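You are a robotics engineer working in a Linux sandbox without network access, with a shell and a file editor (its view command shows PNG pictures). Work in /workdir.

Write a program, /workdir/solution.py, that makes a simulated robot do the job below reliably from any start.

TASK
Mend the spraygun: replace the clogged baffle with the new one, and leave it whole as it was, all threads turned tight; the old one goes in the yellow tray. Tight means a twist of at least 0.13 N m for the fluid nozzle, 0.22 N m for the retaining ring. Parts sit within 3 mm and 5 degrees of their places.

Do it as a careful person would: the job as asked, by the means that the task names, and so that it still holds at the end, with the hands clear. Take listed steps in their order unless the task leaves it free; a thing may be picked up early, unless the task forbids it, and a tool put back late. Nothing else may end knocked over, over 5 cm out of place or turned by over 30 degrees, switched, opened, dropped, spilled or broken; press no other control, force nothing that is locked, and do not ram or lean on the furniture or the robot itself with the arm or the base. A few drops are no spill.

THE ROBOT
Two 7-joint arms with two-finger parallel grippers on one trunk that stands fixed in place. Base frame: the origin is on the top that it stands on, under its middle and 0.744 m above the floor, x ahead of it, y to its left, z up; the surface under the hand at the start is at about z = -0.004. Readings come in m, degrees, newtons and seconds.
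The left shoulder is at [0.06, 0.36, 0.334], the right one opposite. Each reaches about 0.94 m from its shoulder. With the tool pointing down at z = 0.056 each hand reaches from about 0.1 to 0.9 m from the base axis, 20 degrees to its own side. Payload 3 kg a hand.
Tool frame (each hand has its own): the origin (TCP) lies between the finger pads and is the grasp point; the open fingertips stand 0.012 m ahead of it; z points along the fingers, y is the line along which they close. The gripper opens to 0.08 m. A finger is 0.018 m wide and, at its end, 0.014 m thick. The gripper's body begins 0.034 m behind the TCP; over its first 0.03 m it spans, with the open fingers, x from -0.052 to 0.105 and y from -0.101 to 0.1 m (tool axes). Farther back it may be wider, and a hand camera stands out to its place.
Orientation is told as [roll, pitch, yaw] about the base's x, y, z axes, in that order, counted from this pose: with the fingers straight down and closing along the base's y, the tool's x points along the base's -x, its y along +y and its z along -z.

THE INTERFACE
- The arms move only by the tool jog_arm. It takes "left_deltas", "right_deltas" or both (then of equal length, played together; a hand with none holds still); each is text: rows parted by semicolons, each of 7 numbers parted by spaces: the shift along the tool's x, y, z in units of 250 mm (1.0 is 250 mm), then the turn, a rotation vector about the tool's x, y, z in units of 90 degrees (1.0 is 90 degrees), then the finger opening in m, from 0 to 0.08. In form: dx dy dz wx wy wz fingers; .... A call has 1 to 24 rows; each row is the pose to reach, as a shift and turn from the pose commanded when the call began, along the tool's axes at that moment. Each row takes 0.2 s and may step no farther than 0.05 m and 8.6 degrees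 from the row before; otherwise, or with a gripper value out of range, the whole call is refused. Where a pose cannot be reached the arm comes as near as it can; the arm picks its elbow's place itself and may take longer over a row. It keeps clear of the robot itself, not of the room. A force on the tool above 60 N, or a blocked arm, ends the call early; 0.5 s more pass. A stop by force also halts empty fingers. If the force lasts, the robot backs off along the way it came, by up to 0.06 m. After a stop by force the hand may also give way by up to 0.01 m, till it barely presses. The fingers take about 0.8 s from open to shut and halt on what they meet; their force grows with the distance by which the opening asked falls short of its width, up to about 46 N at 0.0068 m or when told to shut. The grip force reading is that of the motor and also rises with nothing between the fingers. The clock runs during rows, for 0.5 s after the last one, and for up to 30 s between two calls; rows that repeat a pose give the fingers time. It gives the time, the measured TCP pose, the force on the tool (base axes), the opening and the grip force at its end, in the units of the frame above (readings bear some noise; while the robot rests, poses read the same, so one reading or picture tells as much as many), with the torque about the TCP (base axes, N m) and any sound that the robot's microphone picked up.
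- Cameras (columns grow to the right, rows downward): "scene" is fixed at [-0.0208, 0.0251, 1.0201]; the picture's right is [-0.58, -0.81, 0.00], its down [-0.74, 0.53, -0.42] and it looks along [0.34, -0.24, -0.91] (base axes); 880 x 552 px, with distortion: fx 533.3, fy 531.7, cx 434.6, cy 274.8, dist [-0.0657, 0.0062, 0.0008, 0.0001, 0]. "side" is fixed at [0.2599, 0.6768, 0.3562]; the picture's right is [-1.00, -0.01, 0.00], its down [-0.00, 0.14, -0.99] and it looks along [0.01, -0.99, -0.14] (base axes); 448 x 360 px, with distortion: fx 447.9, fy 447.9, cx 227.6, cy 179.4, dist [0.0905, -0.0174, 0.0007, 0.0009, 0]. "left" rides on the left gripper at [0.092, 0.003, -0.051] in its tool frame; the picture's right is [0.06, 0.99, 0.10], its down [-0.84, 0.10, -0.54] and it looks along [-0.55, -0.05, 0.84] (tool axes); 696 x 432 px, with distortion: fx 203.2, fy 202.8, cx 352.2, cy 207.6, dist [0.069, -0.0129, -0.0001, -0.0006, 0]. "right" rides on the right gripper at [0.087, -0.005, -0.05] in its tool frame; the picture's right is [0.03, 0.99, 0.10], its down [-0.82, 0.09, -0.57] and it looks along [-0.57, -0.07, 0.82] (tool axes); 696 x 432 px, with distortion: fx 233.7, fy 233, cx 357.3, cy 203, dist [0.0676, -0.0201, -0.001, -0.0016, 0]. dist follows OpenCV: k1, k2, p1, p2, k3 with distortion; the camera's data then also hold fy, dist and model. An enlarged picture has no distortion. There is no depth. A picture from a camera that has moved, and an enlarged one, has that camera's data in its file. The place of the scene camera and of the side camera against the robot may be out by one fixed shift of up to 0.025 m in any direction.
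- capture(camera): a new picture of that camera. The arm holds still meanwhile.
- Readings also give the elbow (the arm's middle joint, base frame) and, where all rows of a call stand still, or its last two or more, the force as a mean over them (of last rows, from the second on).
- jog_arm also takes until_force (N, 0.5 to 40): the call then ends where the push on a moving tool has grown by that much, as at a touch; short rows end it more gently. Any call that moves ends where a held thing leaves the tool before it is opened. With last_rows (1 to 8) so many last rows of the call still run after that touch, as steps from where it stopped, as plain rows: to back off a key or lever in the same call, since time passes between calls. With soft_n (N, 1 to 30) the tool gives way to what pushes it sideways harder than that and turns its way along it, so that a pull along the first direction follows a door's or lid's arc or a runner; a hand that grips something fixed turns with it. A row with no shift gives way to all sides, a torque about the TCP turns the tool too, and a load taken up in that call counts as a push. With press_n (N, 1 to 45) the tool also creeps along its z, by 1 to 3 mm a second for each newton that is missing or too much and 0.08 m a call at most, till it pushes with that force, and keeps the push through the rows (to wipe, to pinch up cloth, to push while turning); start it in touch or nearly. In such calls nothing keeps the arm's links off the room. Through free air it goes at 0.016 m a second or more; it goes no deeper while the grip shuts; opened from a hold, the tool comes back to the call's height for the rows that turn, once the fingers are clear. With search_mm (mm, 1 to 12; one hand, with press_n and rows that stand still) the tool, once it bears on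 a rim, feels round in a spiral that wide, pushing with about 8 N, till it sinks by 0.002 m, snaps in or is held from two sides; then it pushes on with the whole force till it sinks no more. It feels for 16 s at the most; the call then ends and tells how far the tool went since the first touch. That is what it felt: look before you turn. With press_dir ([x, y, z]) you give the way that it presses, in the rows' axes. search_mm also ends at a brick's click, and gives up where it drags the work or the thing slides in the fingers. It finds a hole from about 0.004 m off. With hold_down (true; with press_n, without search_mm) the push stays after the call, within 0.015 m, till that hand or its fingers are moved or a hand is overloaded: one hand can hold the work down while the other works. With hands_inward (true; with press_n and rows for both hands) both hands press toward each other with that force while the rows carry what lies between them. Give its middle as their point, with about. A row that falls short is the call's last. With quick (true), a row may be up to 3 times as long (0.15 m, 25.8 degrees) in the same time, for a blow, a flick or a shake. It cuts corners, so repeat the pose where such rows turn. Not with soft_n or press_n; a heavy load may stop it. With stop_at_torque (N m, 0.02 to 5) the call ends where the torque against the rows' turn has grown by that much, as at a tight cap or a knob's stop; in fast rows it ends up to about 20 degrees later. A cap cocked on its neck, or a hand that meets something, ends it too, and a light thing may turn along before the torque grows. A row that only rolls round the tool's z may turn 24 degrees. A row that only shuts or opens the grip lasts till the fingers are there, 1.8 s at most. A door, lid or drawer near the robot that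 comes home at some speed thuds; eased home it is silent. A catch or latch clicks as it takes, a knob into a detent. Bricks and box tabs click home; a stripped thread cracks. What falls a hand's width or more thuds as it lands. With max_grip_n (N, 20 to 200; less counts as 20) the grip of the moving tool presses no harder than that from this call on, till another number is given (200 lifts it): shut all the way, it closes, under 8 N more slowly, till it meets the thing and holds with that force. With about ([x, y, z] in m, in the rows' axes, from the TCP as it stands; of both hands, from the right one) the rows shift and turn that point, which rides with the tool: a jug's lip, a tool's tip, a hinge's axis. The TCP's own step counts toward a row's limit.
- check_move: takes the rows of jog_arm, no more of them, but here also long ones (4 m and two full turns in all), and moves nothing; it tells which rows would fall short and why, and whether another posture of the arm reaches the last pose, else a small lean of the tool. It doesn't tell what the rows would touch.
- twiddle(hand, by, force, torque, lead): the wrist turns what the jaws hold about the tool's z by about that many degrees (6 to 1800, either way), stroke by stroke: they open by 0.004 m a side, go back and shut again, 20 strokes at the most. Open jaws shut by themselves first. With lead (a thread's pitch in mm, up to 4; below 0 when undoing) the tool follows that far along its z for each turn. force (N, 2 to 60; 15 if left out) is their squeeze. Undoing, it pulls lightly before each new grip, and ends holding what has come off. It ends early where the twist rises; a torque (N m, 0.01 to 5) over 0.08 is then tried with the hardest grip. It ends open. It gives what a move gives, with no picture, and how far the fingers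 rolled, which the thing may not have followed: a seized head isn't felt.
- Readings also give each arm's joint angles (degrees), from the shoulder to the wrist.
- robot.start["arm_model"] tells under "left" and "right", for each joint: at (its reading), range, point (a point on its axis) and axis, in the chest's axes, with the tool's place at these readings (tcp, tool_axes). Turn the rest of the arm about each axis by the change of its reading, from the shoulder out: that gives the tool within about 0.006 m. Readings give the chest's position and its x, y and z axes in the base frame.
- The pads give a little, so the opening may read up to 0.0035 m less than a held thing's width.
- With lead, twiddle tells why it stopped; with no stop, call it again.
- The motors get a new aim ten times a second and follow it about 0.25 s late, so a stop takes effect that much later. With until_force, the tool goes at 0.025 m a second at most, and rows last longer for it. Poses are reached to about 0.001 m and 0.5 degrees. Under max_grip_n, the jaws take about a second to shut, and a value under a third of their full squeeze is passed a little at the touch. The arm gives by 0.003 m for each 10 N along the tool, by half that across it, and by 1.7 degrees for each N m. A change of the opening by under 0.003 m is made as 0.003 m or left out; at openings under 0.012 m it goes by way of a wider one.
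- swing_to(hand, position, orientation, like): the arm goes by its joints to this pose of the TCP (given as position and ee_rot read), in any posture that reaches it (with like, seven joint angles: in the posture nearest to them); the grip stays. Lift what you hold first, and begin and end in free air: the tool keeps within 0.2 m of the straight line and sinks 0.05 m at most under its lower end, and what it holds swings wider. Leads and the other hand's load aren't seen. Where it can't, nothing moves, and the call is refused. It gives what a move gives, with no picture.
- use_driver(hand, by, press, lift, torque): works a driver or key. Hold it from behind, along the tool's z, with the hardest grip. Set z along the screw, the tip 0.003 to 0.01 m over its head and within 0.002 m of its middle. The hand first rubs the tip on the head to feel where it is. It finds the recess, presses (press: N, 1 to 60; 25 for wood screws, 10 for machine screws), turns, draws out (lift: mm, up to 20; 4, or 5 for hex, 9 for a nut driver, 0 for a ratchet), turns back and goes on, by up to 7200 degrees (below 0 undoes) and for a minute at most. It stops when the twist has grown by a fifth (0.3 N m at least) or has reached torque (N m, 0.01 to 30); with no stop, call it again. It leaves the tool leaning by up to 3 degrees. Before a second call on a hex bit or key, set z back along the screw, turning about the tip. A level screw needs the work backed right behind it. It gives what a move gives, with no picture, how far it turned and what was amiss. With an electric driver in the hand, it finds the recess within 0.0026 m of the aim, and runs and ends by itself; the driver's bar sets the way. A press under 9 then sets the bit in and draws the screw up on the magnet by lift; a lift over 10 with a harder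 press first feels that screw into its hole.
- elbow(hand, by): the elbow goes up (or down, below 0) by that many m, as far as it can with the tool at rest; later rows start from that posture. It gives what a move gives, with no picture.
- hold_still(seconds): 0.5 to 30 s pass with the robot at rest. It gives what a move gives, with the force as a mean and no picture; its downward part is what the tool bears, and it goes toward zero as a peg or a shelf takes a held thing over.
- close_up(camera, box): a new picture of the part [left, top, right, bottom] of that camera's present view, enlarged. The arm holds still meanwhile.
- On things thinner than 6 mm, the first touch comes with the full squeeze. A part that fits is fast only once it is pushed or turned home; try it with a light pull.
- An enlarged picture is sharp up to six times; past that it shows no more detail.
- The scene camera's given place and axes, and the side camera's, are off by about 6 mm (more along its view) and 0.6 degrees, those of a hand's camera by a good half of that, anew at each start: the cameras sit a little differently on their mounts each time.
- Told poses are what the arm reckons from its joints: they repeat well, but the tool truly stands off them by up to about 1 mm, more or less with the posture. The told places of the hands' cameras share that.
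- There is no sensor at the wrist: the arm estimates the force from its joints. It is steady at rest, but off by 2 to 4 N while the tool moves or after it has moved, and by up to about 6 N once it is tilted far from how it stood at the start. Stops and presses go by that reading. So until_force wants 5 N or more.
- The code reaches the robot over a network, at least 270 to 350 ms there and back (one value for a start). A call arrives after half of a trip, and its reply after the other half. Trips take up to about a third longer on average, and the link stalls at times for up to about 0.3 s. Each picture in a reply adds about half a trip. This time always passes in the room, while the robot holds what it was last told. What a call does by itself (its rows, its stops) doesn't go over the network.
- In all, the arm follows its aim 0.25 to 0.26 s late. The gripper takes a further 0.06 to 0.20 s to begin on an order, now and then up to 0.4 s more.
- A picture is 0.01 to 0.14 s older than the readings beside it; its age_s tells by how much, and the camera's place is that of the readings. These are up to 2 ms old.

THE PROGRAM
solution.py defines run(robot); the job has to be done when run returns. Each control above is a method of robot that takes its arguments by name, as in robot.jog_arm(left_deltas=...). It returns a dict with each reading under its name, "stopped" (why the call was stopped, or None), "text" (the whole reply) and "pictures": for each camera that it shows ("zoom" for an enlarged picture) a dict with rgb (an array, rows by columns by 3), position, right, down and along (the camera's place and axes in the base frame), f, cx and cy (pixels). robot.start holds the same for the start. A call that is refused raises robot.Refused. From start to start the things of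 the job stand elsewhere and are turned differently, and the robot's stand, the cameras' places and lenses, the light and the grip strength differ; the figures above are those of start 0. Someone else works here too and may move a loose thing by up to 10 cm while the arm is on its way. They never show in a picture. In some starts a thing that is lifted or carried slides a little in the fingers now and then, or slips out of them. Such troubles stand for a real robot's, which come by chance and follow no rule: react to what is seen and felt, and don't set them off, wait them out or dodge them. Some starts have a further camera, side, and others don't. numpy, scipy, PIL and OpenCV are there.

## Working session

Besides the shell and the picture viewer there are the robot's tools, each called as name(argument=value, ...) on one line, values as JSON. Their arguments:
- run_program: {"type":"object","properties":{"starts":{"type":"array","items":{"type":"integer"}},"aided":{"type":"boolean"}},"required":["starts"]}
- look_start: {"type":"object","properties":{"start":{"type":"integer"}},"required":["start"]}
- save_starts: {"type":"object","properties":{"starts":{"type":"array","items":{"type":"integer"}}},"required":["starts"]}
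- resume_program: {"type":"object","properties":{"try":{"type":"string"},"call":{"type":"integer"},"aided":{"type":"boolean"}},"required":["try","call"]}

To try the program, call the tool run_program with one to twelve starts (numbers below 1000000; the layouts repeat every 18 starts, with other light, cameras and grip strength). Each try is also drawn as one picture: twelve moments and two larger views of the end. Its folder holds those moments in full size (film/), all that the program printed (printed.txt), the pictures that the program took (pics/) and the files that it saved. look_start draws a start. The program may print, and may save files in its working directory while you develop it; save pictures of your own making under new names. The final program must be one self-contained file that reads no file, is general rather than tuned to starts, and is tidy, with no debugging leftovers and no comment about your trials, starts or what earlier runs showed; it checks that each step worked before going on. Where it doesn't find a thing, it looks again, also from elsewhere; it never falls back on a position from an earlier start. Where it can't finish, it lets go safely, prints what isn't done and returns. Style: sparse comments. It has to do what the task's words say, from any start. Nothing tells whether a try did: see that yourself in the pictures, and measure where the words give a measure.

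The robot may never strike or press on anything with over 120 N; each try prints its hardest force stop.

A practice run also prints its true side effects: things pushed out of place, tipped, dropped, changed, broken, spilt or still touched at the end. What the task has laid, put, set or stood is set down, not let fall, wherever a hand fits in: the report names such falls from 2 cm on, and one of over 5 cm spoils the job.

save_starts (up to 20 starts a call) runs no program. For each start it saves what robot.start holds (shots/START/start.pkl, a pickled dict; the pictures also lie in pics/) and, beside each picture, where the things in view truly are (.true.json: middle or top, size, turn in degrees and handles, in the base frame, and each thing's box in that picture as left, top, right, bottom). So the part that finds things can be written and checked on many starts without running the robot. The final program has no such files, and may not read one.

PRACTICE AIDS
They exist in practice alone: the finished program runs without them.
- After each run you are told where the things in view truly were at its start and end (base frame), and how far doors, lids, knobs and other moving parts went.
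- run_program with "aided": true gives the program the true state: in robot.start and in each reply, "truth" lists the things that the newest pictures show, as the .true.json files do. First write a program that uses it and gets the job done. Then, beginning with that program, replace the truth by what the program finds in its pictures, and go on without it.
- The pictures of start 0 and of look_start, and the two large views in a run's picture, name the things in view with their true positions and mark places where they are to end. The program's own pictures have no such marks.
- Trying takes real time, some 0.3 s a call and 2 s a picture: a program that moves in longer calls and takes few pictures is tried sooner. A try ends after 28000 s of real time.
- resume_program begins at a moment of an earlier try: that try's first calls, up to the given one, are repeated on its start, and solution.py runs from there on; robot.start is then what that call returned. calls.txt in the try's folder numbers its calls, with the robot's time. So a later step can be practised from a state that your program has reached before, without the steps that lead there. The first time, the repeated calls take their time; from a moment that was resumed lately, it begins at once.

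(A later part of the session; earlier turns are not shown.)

```bash
cd /workdir
grep -n "" runs/050_start63/debug.txt | awk '/INJECTED/,0' | cut -c1-170 | head -32; grep take_stock runs/050_start63/debug.txt; cat dev/calls.py
```

```text
29:[88] INJECTED DROP [273.6 121.6 235.1]
30:[89] ## the retaining ring slipped out of the fingers; trying again
31:[95] sight_loose ring sup 0.01 o [273.8 168.   10.3] d [-0.3 46.2 19.8] lean 90.0 yaw 178.0 s 1.025 rng 0.23 n 26 t 1.0
32:[99] sight_loose ring sup 0.14 o [636.9 181.2  -9.5] d [-23.1  -0.8   0. ] lean 0.8 yaw -0.0 s 1.025 rng 0.47 n 26 t 1.0
33:[100] sight_loose ring sup 0.06 o [525.1 523.1  10.4] d [11.1 47.1 19.9] lean 90.9 yaw -152.7 s 1.025 rng 0.59 n 26 t 0.9
34:[101] sight_loose ring sup 0.06 o [574.2 532.1  -9.5] d [-1.8  0.1  0. ] lean 0.4 yaw -0.0 s 1.025 rng 0.64 n 26 t 1.0
35:[108] sight_loose ring sup 0.03 o [676.4 164.4  10.4] d [ 16.4 -17.6  19.9] lean 90.1 yaw 87.5 s 1.025 rng 0.17 n 26 t 0.9
36:[116] find_tray True (array([  74. , -170. ,    2.5]), 24) t 1.5
37:[117] sight_loose ring sup 0.29 o [377.7 -38.8  10.9] d [23.7  7.2 20.4] lean 92.8 yaw -73.9 s 1.025 rng 0.96 n 26 t 0.9
38:[118] sight_loose ring sup 0.16 o [564.9 553.9  14.5] d [-23.1   1.9  24. ] lean 179.9 yaw 180.0 s 1.025 rng 1.21 n 26 t 0.8
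39:[119] sight_loose ring sup 0.22 o [391.5 -68.5  10.3] d [-20.5   9.5  19.9] lean 90.1 yaw 22.5 s 1.025 rng 0.98 n 26 t 0.9
40:[120] sight_loose ring sup 0.04 o [556.7 524.7  -9.5] d [2.7 2.7 0. ] lean 0.1 yaw -0.0 s 1.025 rng 0.54 n 26 t 0.9
41:[121] sight_loose ring sup 0.13 o [639.  624.6  10.5] d [-17.    8.6  20. ] lean 90.8 yaw 174.9 s 1.025 rng 1.29 n 26 t 0.9
42:[122] sight_loose ring sup 0.13 o [ 400.8 -156.1   10.5] d [  4.8 -12.1  20. ] lean 91.0 yaw -178.4 s 1.025 rng 0.99 n 26 t 0.9
43:[123] sight_loose ring sup 0.13 o [ 642.8 -617.3   10.3] d [-15.2  34.7  19.9] lean 90.1 yaw -103.6 s 1.025 rng 1.23 n 26 t 0.9
44:[128] find_tray True (array([  76. , -168. ,    2.5]), 24) t 1.5
45:[129] sight_loose ring sup 0.08 o [534.9 495.1  10.2] d [  8.9 -18.9  19.7] lean 89.3 yaw -97.5 s 1.025 rng 0.53 n 26 t 1.0
46:[130] sight_loose ring sup 0.06 o [605.4 642.   10.4] d [27.4 22.  19.9] lean 90.5 yaw -92.7 s 1.025 rng 1.05 n 26 t 0.8
47:[131] sight_loose ring sup 0.29 o [377.6 -38.7  10.8] d [23.6  5.3 20.3] lean 92.5 yaw 80.6 s 1.025 rng 0.96 n 26 t 0.9
48:[132] sight_loose ring sup 0.17 o [565.1 553.5  14.5] d [-22.9   1.5  24. ] lean 179.8 yaw -180.0 s 1.025 rng 1.21 n 26 t 0.9
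49:[133] sight_loose ring sup 0.21 o [391.6 -68.5  10.3] d [-18.4   9.5  19.9] lean 90.2 yaw 22.7 s 1.025 rng 0.98 n 26 t 0.8
50:[134] sight_loose ring sup 0.04 o [530.6 593.2  10.3] d [-7.4 15.2 19.9] lean 90.1 yaw -27.5 s 1.025 rng 0.58 n 26 t 1.0
51:[135] sight_loose ring sup 0.12 o [524.7 490.1  10.3] d [ 6.7 20.1 19.8] lean 89.8 yaw -73.3 s 1.025 rng 0.91 n 26 t 0.9
52:[136] sight_loose ring sup 0.13 o [639.  624.5  10.5] d [-15.    8.5  20. ] lean 90.8 yaw 174.5 s 1.025 rng 1.29 n 26 t 0.8
53:[140] ## the left arm was stopped: stopped in row 23 (left hand): the force on the tool passed its limit at 125 N (the readings are from after the stop); the commanded
54:[141] sight_loose ring sup 0.10 o [540.  502.9  10.1] d [ 14.  -11.1  19.6] lean 89.0 yaw 9.3 s 1.025 rng 0.20 n 26 t 0.9
55:[145] sight_loose ring sup 0.07 o [618.8 555.6  10.5] d [34.8  3.6 20. ] lean 90.8 yaw -67.8 s 1.025 rng 0.24 n 26 t 0.9
56:[146] sight_loose ring sup 0.18 o [576.6 555.8  -9.6] d [-5.4 -4.2 -0. ] lean 0.2 yaw -0.0 s 1.025 rng 1.22 n 26 t 0.8
57:[147] sight_loose ring sup 0.14 o [540.2 483.5  10.6] d [-15.8   5.5  20.1] lean 91.6 yaw 1.7 s 1.025 rng 0.20 n 26 t 1.0
58:[148] sight_loose ring sup 0.07 o [622.8 555.   10.7] d [38.8  3.  20.2] lean 91.9 yaw -154.5 s 1.025 rng 0.24 n 26 t 1.0
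59:[155] find_tray True (array([  74. , -170. ,    2.5]), 24) t 1.5
60:[156] sight_loose ring sup 0.16 o [574.7 556.   14.5] d [-21.3   0.   24. ] lean 179.7 yaw -180.0 s 1.025 rng 1.22 n 26 t 0.8
[61] take_stock table -9.5 gun -91.5 [-5.3 -8.   0.   0.   0.   0. ] easel [(array([ 443.7, -170.8,   81.4]), -84)] t 44.1
import sys; sys.path.insert(0,'/workdir/dev')
from rd import *
f='/workdir/runs/'+sys.argv[1].replace('_','_start'); a,b=int(sys.argv[2]),int(sys.argv[3]); names=sys.argv[4:]; n=-1; last={}
mm=lambda v:' '.join('%.1f'%(x*1000) for x in v)
for name,kw,r in load(f):
    if name=='note': continue
    n+=1
    if not a<=n<=b or not isinstance(r,dict) or name=='check_move': continue
    s='left' if 'left_deltas' in kw or 'left' in (kw.get('hand'),kw.get('camera')) else 'right'; o=''
    if name in('jog_arm','twiddle','swing_to'):
        o='%s %s | %s w%.1f g%.0f F%s %s'%(s[0],mm(r[s+'_position']),' '.join('%.0f'%x for x in r[s+'_ee_rot']),r[s+'_grip_width']*1000,r[s+'_grip_force'],','.join('%.0f'%x for x in r[s+'_force']),(r['stopped'] or '')[:22])
    for t in r.get('truth') or []:
        d=(t.get('centre'),t.get('yaw'),t.get('tilt'))
        if t['name'] in names and last.get(t['name'])!=d: last[t['name']]=d; o+=' <%s %s>'%(t['name'][:4],d)
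    if o: print(n,name[:4],o)
```

```bash
cd /workdir && ls dev dev/src && wc -l dev/src/*
```

```text
dev:
__pycache__
build.py
cal1.py
cal2.py
calls.py
checks.py
collect1.py
collect2.py
collect3.py
curve.py
debug.py
drop.py
ed.py
firm.py
gauge.py
ikfit.py
joints.py
lib.py
logger.py
looks.py
mk.sh
mock.py
mont.py
pr.sh
probe.py
probe2.py
rd.py
replay.py
selffit.py
shapefit.py
showspot.py
slips.py
sol.py
src
src_v1
src_v2
src_v3
src_v4
src_v5
src_v6
src_v7
src_v8
src_v9
stuck.py
stuck.txt
t_absent.py
t_dragsim.py
t_drop.py
t_escape.py
t_escape2.py
t_feat.py
t_grasp.py
t_hand.py
t_hand2.py
t_loose.py
t_move.py
t_noz.py
t_places.py
t_push.py
t_rake.py
t_rake2.py
t_survey.py
truths.pkl
tw.py
tw2.py
yaw.py

dev/src:
a_geometry.py
b_shapes.py
c_fitting.py
d_arm.py
e_bench.py
f_hands.py
g_job.py
   166 dev/src/a_geometry.py
   230 dev/src/b_shapes.py
   146 dev/src/c_fitting.py
   423 dev/src/d_arm.py
   265 dev/src/e_bench.py
   261 dev/src/f_hands.py
   854 dev/src/g_job.py
  2345 total
```

```bash
cd /workdir/dev && python3 calls.py 050_63 128 148 | cut -c1-260
```

```text
137 swin r 299.6 -659.4 460.0 | 0 0 -6 w79.7 g0 F1,0,-1 
138 swin l 379.8 59.4 439.6 | -0 0 -88 w79.9 g0 F0,0,-1 
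140 jog_ l 537.8 517.3 131.4 | 0 -1 -30 w79.9 g0 F2,-1,6 stopped in row 23 (lef
```

```bash
cd /workdir/dev && cat src/e_bench.py
```

```text
# ---------------------------------------------------------------- the bench

CELL = 0.002
NECK_HEIGHT, BLOCK_HEIGHT, PLATE_HEIGHT = 0.137, 0.014, 0.005
GUN_BOXES = [MM * np.array([(back, -half, low), (front, half, high)]) for back, front, half, low, high in (
    (17, 129, 42, 0, 5), (54, 93, 19, 0, 74), (65, 80, 26, 0, 26), (-28, 43, 12, 20, 108), (-53, 0, 9, 45, 122),
    (0, 96, 10, 20, 104), (0, 128, 10, 20, 66), (0, 161, 8, 25, 48))]
TRAY_SIZE, TRAY_FLOOR = np.array([0.126, 0.096, 0.024]), 0.004
EASEL_RUN, EASEL_RISE, EASEL_DEPTH = 0.362, 0.627, 0.46


def plan_grid(centre, half_x, half_y, z):
    xs, ys = (middle + np.arange(-half, half, CELL) for middle, half in zip(centre, (half_x, half_y)))
    return grid(xs, ys, [z]).reshape(len(xs), len(ys), 3)


def work_area(z):
    return plan_grid((0.3, 0), 0.46, 0.66, z)


def smoothed(plan, sigma):
    return cv2.GaussianBlur(plan.astype(np.float32), (0, 0), sigma / CELL)


def unshaded(tones):
    """A map of tones with its broad shadows lifted."""
    shade = cv2.medianBlur((200 * np.clip(tones[..., 2], 0.65, 1)).astype(np.uint8), 31) / 200
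    return np.dstack([tones[..., :2], tones[..., 2] / shade])


def peaks(plan, points, apart, least):
    """(height, point) of a map's peaks, the highest first."""
    tops = (plan == ndimage.maximum_filter(plan, 2 * round(apart / CELL) + 1)) & (plan > least)
    return sorted(zip(plan[tops], points[tops]), key=lambda peak: -peak[0])


class Bench:
    """What stands on the table, as far as it has been seen."""

    def __init__(self):
        self.table, self.scale = 0.0, 1.05
        self.gun = self.tray = None
        self.easel, self.tins = [], []
        self.ring = Part("retaining ring", RING_SHAPE, BLUE, 38.5, tip=11, seat=-7, leans=(0, 90, 180),
                         thread=Thread(1.25, 4.5, 0.22))
        self.cap = Part("air cap", CAP_SHAPE, BRASS, 24.4, tip=5.5, seat=10.3, period=180,
                        leans=(0, 95, 135, 180))
        self.nozzle = Part("fluid nozzle", NOZZLE_SHAPE, STEEL, 16.8, tip=11.8, foot=8.7, seat=1.6, period=30,
                           leans=(95, 133, 53), thread=Thread(1.0, 2.7, 0.13))
        self.old, self.new = (Part(name, BAFFLE_SHAPE, colour, 24.7, tip=2.2, period=30, leans=(0, 90), grip=25)
                              for name, colour in (("clogged baffle", RED), ("new baffle", WHITE)))
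        self.parts = [self.ring, self.cap, self.nozzle, self.old, self.new]
        self.head = Part("gun's head", Shape.stack((CAP_SHAPE, self.cap.seat), (RING_SHAPE, self.ring.seat)), BLUE,
                         period=180)
        self.block = Part("nozzle rest", BLOCK_SHAPE, WOOD, period=180)

    def seat(self, part, gun=None):
        gun = gun or self.gun
        return Body(part.shape, gun.on_axis(part.seat), self.head.body.axes, self.scale)

    def cap_turn(self, body):
        return wrap(body.yaw - self.head.body.yaw, 180)

    def on_gun(self, body):
        return level_gap(body.middle, self.gun.origin) < 0.02 and abs(body.middle[2] - self.gun.origin[2]) < 0.07

    def fitted(self):
        return [part for part in self.parts if part.body and self.on_gun(part.body)]

    def stacked(self, part):
        """A part, and those that stand on it or under it."""
        return [other for other in self.parts if other.body and level_gap(other.body.middle, part.body.middle) < 0.014
                and self.on_gun(other.body) == self.on_gun(part.body)]

    def in_tray(self, point, margin=0.0):
        return self.tray is not None and np.all(np.abs((point - self.tray.centre) @ self.tray.axes)[:2]
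                                                < TRAY_SIZE[:2] / 2 - margin)

    def gun_solids(self):
        foot = self.gun.origin - UP * NECK_HEIGHT * self.scale
        return [Solid.between(*box, foot, self.gun.axes, self.scale) for box in GUN_BOXES] + [
            Solid.post(self.gun.on_axis(-30), 0.016 * self.scale, 0.028 * self.scale)]

    def block_solids(self):
        top = self.block.body
        return [Solid.between((-0.027, -0.018, -BLOCK_HEIGHT), (0.027, 0.018, -0.001), top.origin, top.axes,
                              self.scale)] if top else []

    def posts(self, parts):
        return [Solid.post(part.body.on_axis(part.shape.low), (part.shape.radius - 1) * self.scale * MM,
                           (part.shape.high - part.shape.low - 2) * self.scale * MM, part.body.axes)
                for part in parts if part.body]

    def solids(self, skip=()):
        """What a hand must keep clear of, but for the robot itself."""
        return ((self.gun_solids() if self.gun else []) + self.block_solids() + self.easel + self.tins
                + [self.tray] * bool(self.tray) + self.posts(part for part in self.parts if part not in skip))

    def crampedness(self, point):
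        """Grows as tall things, or the table's edge behind the robot, come nearer to a point."""
        apart = [solid.distance(point + UP * 0.08) for solid in self.gun_solids() + self.easel + MAST + KEPT_CLEAR]
        return np.log(np.exp(-np.array(apart + [point[0] + 0.05]) / 0.04).sum())

    def ways_out(self, part):
        """The shifts along the table that nothing blocks, and that leave a part less cramped."""
        skin, middle = part.body.world(part.shape.creases[0]) + UP * 0.002, part.body.middle
        solids, shifts = self.solids([part]) + MAST + PEDESTALS, []
        for direction in range(0, 360, 15):
            path = np.outer(np.arange(7) * 0.01, heading(direction))
            room = gaps(skin + path[:, None], solids)
            free = np.cumprod(room[1:] > min(0, room[0])).sum()
            if free > 1 and self.crampedness(middle + path[free]) < self.crampedness(middle):
                shifts.append(path[free])
        return shifts

    def floor(self, point):
        """The point on the table, or on the low thing there, under a point."""
        tops = [self.table + TRAY_FLOOR * self.in_tray(point)]
        tops += [solid.centre[2] + solid.half[2] for solid in self.gun_solids()[:1] + self.block_solids()
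                 if solid.distance(np.array([*point[:2], solid.centre[2]])) < 0]
        return np.array([*point[:2], max(tops)])

    def lies(self, part, point):
        """The ways in which a part can rest at about a point."""
        if part is self.block:
            return part.resting(np.array([*point[:2], self.table + BLOCK_HEIGHT * self.scale]), self.scale)
        bodies = part.resting(self.floor(point), self.scale)
        for rest in (self.block, self.new, self.old):
            if part is self.nozzle and rest.body and level_gap(rest.body.origin, point) < 0.03:
                standing = Body(part.shape, rest.body.on_axis(rest.shape.high - part.foot), scale=self.scale)
                bodies[:0] = part.spun(standing)
        return [body for body in bodies if not self.on_gun(body)]

    def head_places(self, views):
        """Where blue and brass lie together in the most views."""
        points = work_area(self.table + (NECK_HEIGHT + 0.017) * self.scale)
        plans = []
        for view in views:
            tones = view.tones(points)
            plans.append(np.sqrt(smoothed(BLUE.mask(tones), 0.014) * smoothed(BRASS.mask(tones), 0.014)))
        spread = [ndimage.maximum_filter(np.minimum(plan, 0.2), round(0.09 / CELL)) for plan in plans]
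        found = [(height, point, i) for i, plan in enumerate(plans)
                 for height, point in peaks((plan == ndimage.maximum_filter(plan, 21)) * (plan > 0.08)
                                            * (plan + sum(spread) - spread[i]), points, 0.02, 0.08)]
        return sorted(found, key=lambda item: -item[0])

    def likely_places(self, part, views):
        """Patches of a part's colour and size that stand out on most sides."""
        radius = part.shape.radius * self.scale * MM
        points = work_area(self.table + 0.01)
        known = [other.body.middle for other in self.parts + [self.block] if other.body and other is not part]
        tall = (self.easel[:1] + self.tins + self.gun_solids()[1:] + MAST + PEDESTALS
                + self.posts(other for other in self.parts if other is not part))
        found = []
        for i, view in enumerate(views):
            plan = np.log(view.sample(points) + np.float32(15))
            coloured = part.colour.mask(unshaded(view.tones(points)))
            sides = []
            for side in map(heading, range(0, 360, 30)):
                def at(share, layer):
                    return np.roll(layer, np.rint(side[:2] * share * radius / CELL).astype(int), (0, 1))
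                sides.append(np.max([np.abs(at(share, plan) - at(1.7, plan)).max(-1) * at(share, coloured)
                                     * (at(1.7, plan)[..., 1] > 3) for share in (0.3, 0.8)], axis=0))
            score = smoothed(np.sort(np.minimum(sides, 0.4), axis=0)[1:7].mean(0), CELL)
            clutter = view.without(tall).sample(points).max(-1) == 0
            for height, point in peaks(score * np.where(clutter, 0.3, 1), points, 1.5 * radius, 0.03)[:20]:
                taken = (any(np.linalg.norm(point - other) < 0.018 for other in known)
                         or part is self.block and self.in_tray(point, -0.025))
                far = max(0, level_gap(point, (part.body or self.gun).origin) - 0.25)
                found.append((height * 0.3 ** taken / (1 + 8 * far), point, i))

        def backing(point, i):
            return sum(height for height, other, j in found if j != i and level_gap(other, point) < 0.02)

        return sorted(((height + 0.5 * backing(point, i), point, i) for height, point, i in found),
                      key=lambda item: -item[0])

    def find_gun(self, head, views):
        """The gun points from its head toward the dark plate of its stand."""
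        plate = grid(np.linspace(0.022, 0.124, 18), np.linspace(-0.039, 0.039, 14), [PLATE_HEIGHT - NECK_HEIGHT])
        yaws = np.arange(0, 360, 2.0)
        points = np.array([head.origin + plate * head.scale @ turn(UP * yaw).T for yaw in yaws])
        tones = [view.without(MAST + FOOTPLATES + PEDESTALS).tones(points) for view in views]
        score = sum(DARK.mask(t).mean(1) - BARE.mask(t).mean(1) for t in tones)
        yaw = yaws[np.argmax(ndimage.gaussian_filter1d(score, 2, mode="wrap"))]
        to_horns = wrap(head.yaw - yaw, 180)
        self.gun = Body(NECK_SHAPE, head.origin, turn(UP * (yaw + to_horns * (abs(to_horns) < 20))), head.scale)

    def find_tray(self, views, near=None):
        z = self.table + TRAY_SIZE[2] / 2
        points = work_area(z) if near is None else plan_grid(near, 0.22, 0.22, z)
        tones = [view.tones(points) for view in views]
        yellow = np.mean([cv2.morphologyEx(YELLOW.mask(t).astype(np.float32), cv2.MORPH_CLOSE, np.ones((7, 7)))
                          for t in tones], axis=0)
        bare = np.mean([BARE.mask(t) for t in tones], axis=0, dtype=np.float32)
        steps = np.arange(-48, 49) * CELL
        offsets = grid(steps, steps, [0]).reshape(97, 97, 3)
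        best = (0.3, None)
        for yaw in range(0, 180, 4):
            outside = Solid((0, 0, 0), (*TRAY_SIZE[:2] / 2, 1), turn(UP * yaw), 0.012).distance(offsets)
            inner = np.clip(0.5 - outside / 0.012, 0, 1)
            rim = np.clip(1 - np.abs(outside - 0.014) / 0.008, 0, 1)
            score = (cv2.filter2D(yellow, -1, (inner - rim) / inner.sum())
                     - cv2.filter2D(bare, -1, 0.5 * inner / inner.sum()))
            cell = np.unravel_index(score.argmax(), score.shape)
            if score[cell] > best[0]:
                best = (score[cell], Solid(points[cell], TRAY_SIZE / 2, turn(UP * yaw), 0.012, wall=0.006))
        self.tray = best[1] or self.tray
        return best[1] is not None

    def find_easel(self, views):
        """Fits the leaning sheet of the leaflet, starting from straight edges on the table."""
        sheet = np.array([X_AXIS, (0, EASEL_RUN, EASEL_RISE)])
        rim = along_edges([(-0.5, 0), (0.5, 0), (0.5, 1), (-0.5, 1)] @ sheet, 0.06)
        face = grid(np.linspace(-0.47, 0.47, 9), np.linspace(0.05, 0.95, 6)) @ sheet
        points = plan_grid(self.gun.origin, 0.6, 0.6, self.table)
        sheets = []
        for view in views:
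            plan = cv2.cvtColor(view.sample(points), cv2.COLOR_RGB2GRAY)
            for line in cv2.createLineSegmentDetector(scale=0.5).detect(plan)[0].reshape(-1, 2, 2):
                a, b = points[0, 0] + np.c_[line[:, ::-1], [0, 0]] * CELL
                along = unit(b - a) * np.sign(np.cross(b - a, a - self.gun.origin)[2])
                if 0.08 < level_gap(a, b) < 0.5 and abs(wrap(bearing(along) - self.gun.yaw, 180)) < 40:
                    sheets += [((a + b) / 2 + along * shift, turn(UP * bearing(along)), width)
                               for width in np.arange(0.38, 0.465, 0.012) for shift in np.arange(-0.2, 0.2, 0.01)
                               if abs(shift) < (width - level_gap(a, b)) / 2 + 0.02]
        if not sheets:
            return
        origins, axes, widths = (np.array(column) for column in zip(*sheets))
        rims, tangents, faces = (np.einsum("nij,mj->nmi", axes, p) * widths[:, None, None] for p in (*rim, face))
        score = 0
        for view in views:
            edges, open_view = Edges(view), view.without(MAST + PEDESTALS + FOOTPLATES)
            field = edges.field * (cv2.erode(open_view.rgb.max(-1), np.ones((7, 7))) > 0)[..., None]
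            _, normals = edges.outline(origins[:, None] + rims, tangents)
            codes = view.sample(origins[:, None] + rims, cv2.GaussianBlur(field, (0, 0), 2))
            tones = open_view.tones(origins[:, None] + faces)
            score += 7 * widths * (codes * direction_code(normals[..., 0], normals[..., 1])).sum(-1).mean(1)
            score += 0.2 * (tones[..., 2] > 1.25).mean(1) - 0.3 * BARE.mask(tones).mean(1)
        if score.max() > 0.3:
            self.set_easel(*sheets[score.argmax()])

    def set_easel(self, origin, axes, width):
        slope = axes @ turn(X_AXIS * np.degrees(np.arctan2(EASEL_RISE, EASEL_RUN)))
        self.easel = [Solid.between((-0.52, -0.02, -0.25), (0.52, 0.73, 0.01), origin, slope, width),
                      Solid.between((-0.52, 0.25, 0), (0.52, EASEL_DEPTH, 0.45), origin, axes, width)]

    def find_tins(self, views):
        """A tin shows as a big patch of blue."""
        points = plan_grid(self.gun.origin, 0.7, 0.7, self.table + 0.09)
        plans = [smoothed(BLUE.mask(view.without(self.easel[:1] + MAST + FOOTPLATES).tones(points)), 0.045)
                 for view in views]
        self.tins = [Solid.post(self.floor(point), 0.075, 0.14)
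                     for _, point in peaks(np.max(plans, axis=0), points, 0.1, 0.1)
                     if level_gap(point, self.gun.origin) > 0.35]

    def free_spots(self, views):
        """Bare places on the table near the gun."""
        points = plan_grid(self.gun.origin, 0.3, 0.3, self.table)
        bare = np.mean([smoothed(BARE.mask(view.tones(points)), 0.02) ** 4 for view in views], axis=0)
        points, bare = points[::8, ::8].reshape(-1, 3), bare[::8, ::8].ravel()
        bare *= np.linalg.norm((points - self.gun.origin)[:, :2], axis=1) < 0.3
        return points[bare >= min(0.5, 0.7 * bare.max())]
```

```bash
cd /workdir/dev && cat src/f_hands.py
```

```text
# ---------------------------------------------------------------- moving among the things

LOOKOUTS = [(0.40, 0.40, 0.45, -100, 12), (0.42, 0.24, 0.43, -150, 10), (0.32, 0.26, 0.43, -35, 15)]
ASIDE, READY = (0.30, 0.66, 0.46, 6, 0), (0.38, 0.06, 0.44, -88, 0)
HIGH = 0.42
YAWS = range(0, 360, 15)
TILTS = (0, -10, 10, -18, 20, -26, 30, 40, 48)
AMPLE, SCANT = 0.02, 0.003
EASY, HOPELESS = 90, 600


def way_to(pose, rise, back):
    """From a hover along the fingers, then straight down to the pose."""
    above = shifted(pose, UP * rise)
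    return [shifted(above, -back * tool_axes(pose)[:, 2]), above, pose]


def gaps(clouds, solids):
    """How near each cloud of points comes to any of the solids."""
    middles = clouds.mean(1)
    reach = np.linalg.norm(clouds[0] - middles[0], axis=1).max() + AMPLE
    least = np.full(len(clouds), AMPLE)
    for solid in solids:
        near = (solid.distance(middles) < reach) & (least > -AMPLE)
        if near.any():
            least[near] = np.minimum(least[near], solid.distance(clouds[near]).min(1))
    return least


def crowding(room):
    return 120 * max(0, 1 - room / AMPLE) ** 2


class Hands:
    """Both arms; one works while the other stands aside."""

    def __init__(self, robot, bench):
        readings = dict(robot.start)
        self.bench = bench
        self.arms = [Arm(robot, side, readings) for side in ("left", "right")]
        self.working = self.arms[0]
        self.failures = []
        self.random = np.random.default_rng(0)
        self.ready = {arm: arm.chain.upright(arm.mirrored(READY)).q for arm in self.arms}
        self.frame = {arm: PEDESTALS + KEPT_CLEAR + [
            Solid.rod(*ends, radius + 0.012)
            for ends, radius in zip(other.chain.upright(other.mirrored(ASIDE)).links, Chain.RADII)]
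            for arm, other in (self.arms, self.arms[::-1])}

    def room(self, arm, poses, opening, solids, hold=None):
        """The hand's clearance at each pose; the fingers need much less of it."""
        points, axes = np.array(poses)[:, None, :3], np.array([tool_axes(pose).T for pose in poses])
        solids, hand = solids + MAST + self.frame[arm], points + HAND_SKIN @ axes
        least = [2 * (hand[..., 2].min(1) - self.bench.table), gaps(hand, solids),
                 3 * gaps(points + finger_skin(opening) @ axes, solids)]
        if hold:
            least.append(gaps(points + hold.world(hold.shape.skin[::4]) @ axes, solids))
        return np.min(least, axis=0)

    def slack(self, arm, postures, solids):
        """The arm's clearance in each posture; there is none where it misses its pose."""
        links = np.array([posture.links for posture in postures])
        balls = np.linspace(links[:, 2:, 0], links[:, 2:, 1], 4, axis=2)
        shoulder = np.linalg.norm(balls[..., None, :] - links[:, None, None, 0], axis=-1).min(-1) - 0.085
        apart = np.min([shoulder, balls[..., 2] - self.bench.table]
                       + [solid.distance(balls) for solid in solids + MAST + self.frame[arm]], axis=0)
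        return np.minimum((apart.min(2) - Chain.RADII[2:]).min(1), [-posture.miss or 1 for posture in postures])

    def sees(self, arm, pose, point, solids):
        ahead = (point - pose[:3]) @ tool_axes(pose)
        if not (0.035 < ahead[2] < 0.21 and np.hypot(*ahead[:2]) < 0.8 * ahead[2]):
            return False
        eye = arm.camera.told_at(pose[:3], tool_axes(pose)).origin
        return gaps(point + np.outer(np.linspace(0.15, 1, 25), eye - point)[None], solids + MAST)[0] > 0.006

    def doubt(self, arm, pose):
        """What it costs to be near a pose that has let the arm down before."""
        offsets = [(pose - failed) / [0.03, 0.03, 0.05, 40, 20] for other, failed in self.failures if other is arm]
        return sum(20 * np.exp(-offset[:3] @ offset[:3]) + 60 * np.exp(-offset @ offset) for offset in offsets)

    def ranked(self, arm, ways, opening, skip, target, each=3, least=SCANT):
        """(cost, way) of the best few ways for each tilt that have the least room asked, the cheapest first."""
        ways = [[make_pose(pose[:3], *arm.unwound(way[-1])[3:]) for pose in way] for way in ways]
        if not ways:
            return []
        solids, kept = self.bench.solids(skip), []
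        rooms = self.room(arm, np.vstack(ways), opening, solids).reshape(len(ways), -1).min(1)
        rated = [(way[0][4] ** 2 / 20 + ((way[0][3] - arm.chain.easy_yaw(way[-1])) / 40) ** 2 + crowding(room)
                  + 50 * (not self.sees(arm, way[0], target, solids)) + self.doubt(arm, way[-1]), way)
                 for room, way in zip(rooms, ways) if room > least]
        for cost, way in sorted(rated, key=lambda item: item[0]):
            if cost < HOPELESS and sum(abs(other[0][4] - way[0][4]) < 2 and total < cost + 20
                                       for total, other in kept) < each:
                postures = self.from_ready(arm, self.ready[arm], way)
                slack, spare = self.slack(arm, postures, solids).min(), min(posture.spare for posture in postures)
                if slack > least:
                    kept.append((cost + crowding(slack) + max(0, 7 - spare) ** 2, way))
        kept.sort(key=lambda item: item[0])
        return [(cost, way) for i, (cost, way) in enumerate(kept)
                if sum(abs(other[0][4] - way[0][4]) < 2 for _, other in kept[:i]) < each]

    def lack(self, arm, q, start, route, way, opening, solids, hold):
        """How much clearance a route lacks, and the joint angles at its end."""
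        poses = np.array([start] + arm.steps([start, *route], 0.022, 12))
        covered = np.r_[0, np.cumsum(np.linalg.norm(np.diff(poses[:, :3], axis=0), axis=1))]
        postures = arm.chain.trace(q, [*poses, *way[1:]])
        slack = self.slack(arm, postures, solids)
        lack = 5 * max(0, -slack[-len(way):].min())
        for room in (self.room(arm, poses, opening, solids, hold), slack[:len(poses)]):
            ramps = np.minimum(room[0] + 0.04 * covered, max(room[-1], SCANT) + 0.04 * (covered[-1] - covered))
            lack += np.maximum(np.minimum(ramps, AMPLE) - SCANT - room, 0).sum()
        return lack, postures[len(poses) - 1].q

    def routes(self, arm, q, start, way, opening, load=None, hold=None):
        """Clear routes to the start of a way, each with the joint angles there.

        Routes that go up, across and down are tried first; then the least bad one is varied.
        """
        solids, goal = self.bench.solids([load]), way[0]
        low = max(start[2], goal[2])
        plain = [np.array([at_height(pose, z) for pose in (start, (start + goal) / 2, goal)] + [goal])
                 for z in [low] + [z for z in (0.13, 0.24, 0.3, 0.37) if z > low + 0.02]]
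        plain.append(np.linspace(start, goal, 5)[1:])
        best, least = None, np.inf
        for _ in range(120):
            if plain:
                route = plain.pop(0)
            else:
                route = best.copy()
                change = self.random.normal(0, self.random.uniform(0.3, 1.5), 5) * [0.05, 0.05, 0.05, 25, 8]
                route[:3] += np.outer(self.random.uniform(-0.5, 1, 3).clip(0), change)
                route[:3, 2] = np.minimum(route[:3, 2], max(low, HIGH))
            lack, end = self.lack(arm, q, start, route, way, opening, solids, hold)
            if not lack:
                yield list(route), end
            elif lack < least or best is None:
                best, least = route, lack
            if best is None and not plain:
                return

    def go(self, arm, way, onward=None, part=None, hold=None):
        """Goes to the start of a way if the robot can follow it, and can then carry the part along the way onward.

        Gives the way that cannot be followed, if any.
        """
        failing = way
        routes = self.routes(arm, arm.joints, arm.pose, way, arm.width, arm.load, arm.load and arm.load.hold)
        for route, q in islice(routes, 2):
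            if arm.can_follow(route + way[1:]):
                failing = onward
                if not onward or any(arm.can_follow(route + more + onward[1:]) for more, _ in
                                     islice(self.routes(arm, q, way[0], onward, part.width * MM, part, hold), 2)):
                    return arm.move(*route, stride=0.025 if arm.load else 0.04)
        return failing

    def travel(self, arm, way, *onward):
        """Tells whether the arm got there; if need be, it starts anew from its ready posture."""
        self.use(arm)
        failing = self.go(arm, way, *onward)
        if failing and arm.point[2] < HIGH:
            self.send(arm, READY)
            failing = self.go(arm, way, *onward)
        if failing:
            self.failures.append((arm, failing[-1]))
        return not failing

    def send(self, arm, left_pose):
        """Takes an arm to a high pose given for the left one, or to its mirror image."""
        pose = arm.mirrored(left_pose)
        if arm.point[2] < HIGH:
            self.come_up(arm)
        q = self.ready[arm] if left_pose is READY else arm.chain.upright(pose).q
        return np.abs(arm.joints - q).max() < 8 or arm.swing(pose, q)

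    def come_up(self, arm):
        for _ in range(8):
            if not self.go(arm, [arm.mirrored(READY)]):
                return
            self.edge_out(arm)
        raise Trouble(f"the {arm.side} arm found no way up")

    def edge_out(self, arm):
        """Takes a short step that gives the hand more height and room, and the joints more range."""
        solids, hold = self.bench.solids([arm.load]), arm.load and arm.load.hold
        changes = np.vstack([np.zeros(5), self.random.uniform(-1, 1, (200, 5))]) * [0.03, 0.03, 0.04, 15, 12]
        paths = [arm.pose + np.outer([1 / 3, 2 / 3, 1], change) for change in changes]
        postures = [arm.chain.trace(arm.joints, path)[-1] for path in paths]
        rooms = self.room(arm, np.vstack(paths), arm.width, solids, hold).reshape(len(paths), -1).min(1)
        rooms = np.minimum(rooms, self.slack(arm, postures, solids))
        worth = changes[:, 2] + rooms + [0.006 * min(posture.spare, 10) for posture in postures]
        hopeful = [paths[i][-1] for i in np.argsort(-worth) if i and rooms[i] >= min(rooms[0], SCANT)]
        for pose in hopeful[:6]:
            if arm.can_follow([pose]):
                arm.ease_to(pose, 0.005)
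                return

    def from_ready(self, arm, q, way):
        return arm.chain.trace(q, arm.steps([arm.mirrored(READY), way[0]], 0.07, 35) + way)[-len(way):]

    def choose_postures(self):
        """Swivels each ready posture so that the arm has room at the gun's head, even if it drifts."""
        swivels, head = np.arange(-90, 91, 30), self.bench.head.body.middle
        for arm in self.arms:
            way = way_to(make_pose(head, arm.chain.easy_yaw(head)), 0.03, 0.03)
            options = [arm.chain.upright(arm.mirrored(READY), swivel).q for swivel in swivels]
            slacks = [self.slack(arm, self.from_ready(arm, q, way), self.bench.solids()).min() for q in options]
            worth = np.minimum(ndimage.minimum_filter(slacks, 3), 0.03) - 1e-4 * np.abs(swivels)
            self.ready[arm] = options[worth.argmax()]

    def use(self, arm):
        other = self.arms[arm is self.arms[0]]
        if arm is not self.working or other.point[2] > HIGH:
            self.send(other, ASIDE)
        self.working = arm
        if arm.point[2] > HIGH:
            self.send(arm, READY)

    def switching(self, arm):
        return 35 * (arm is not self.working and self.working.point[2] < HIGH)

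    def rise(self):
        for arm in self.arms:
            if arm.point[2] < HIGH + 0.01:
                arm.move(at_height(arm.pose, HIGH + 0.02))

    def viewpoint(self, point, solids, arms):
        options = [(np.inf, None, None)]
        for back in (0.07, 0.13, 0.19):
            for arm in sorted(arms, key=lambda other: other is not self.working):
                extra = 300 * (back - 0.07) + self.switching(arm)
                if all(option[0] > extra for option in options):
                    ways = [way_to(make_pose(point, yaw, tilt), 0, back)[:1] for yaw in YAWS for tilt in (0, -20, 25)]
                    ways = [way for way in ways if self.sees(arm, way[0], point, solids)]
                    options += [(cost + extra, arm, way)
                                for cost, way in self.ranked(arm, ways, arm.width, (), point, 1)]
        return min(options, key=lambda option: option[0])[1:]

    def peer_at(self, point, skip, arms):
        """Brings the camera of one of the arms to where it sees a point from near; gives that arm."""
        solids = self.bench.solids(skip)
        for arm in arms:
            if self.sees(arm, arm.pose, point, solids):
                return arm
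        for _ in range(5):
            arm, way = self.viewpoint(point, solids, arms)
            if arm is None or self.travel(arm, way):
                return arm
        return None

    def back_off(self):
        """After trouble: frees the working hand from whatever it is at."""
        arm = self.working
        if not arm.load:
            arm.open(max(arm.width + 0.012 * (not arm.opening), 0.03))
        solids, hold = self.bench.solids([arm.load]), arm.load and arm.load.hold
        ends = [arm.pose] + [shifted(arm.pose, 0.06 * way) for way in (UP, -arm.axes[:, 2])]
        rooms = self.room(arm, ends, arm.width, solids, hold)
        if rooms[0] < AMPLE or arm.point[2] < 0.05:
            arm.follow([ends[1 + rooms[1:].argmax()]], 0.008)
```

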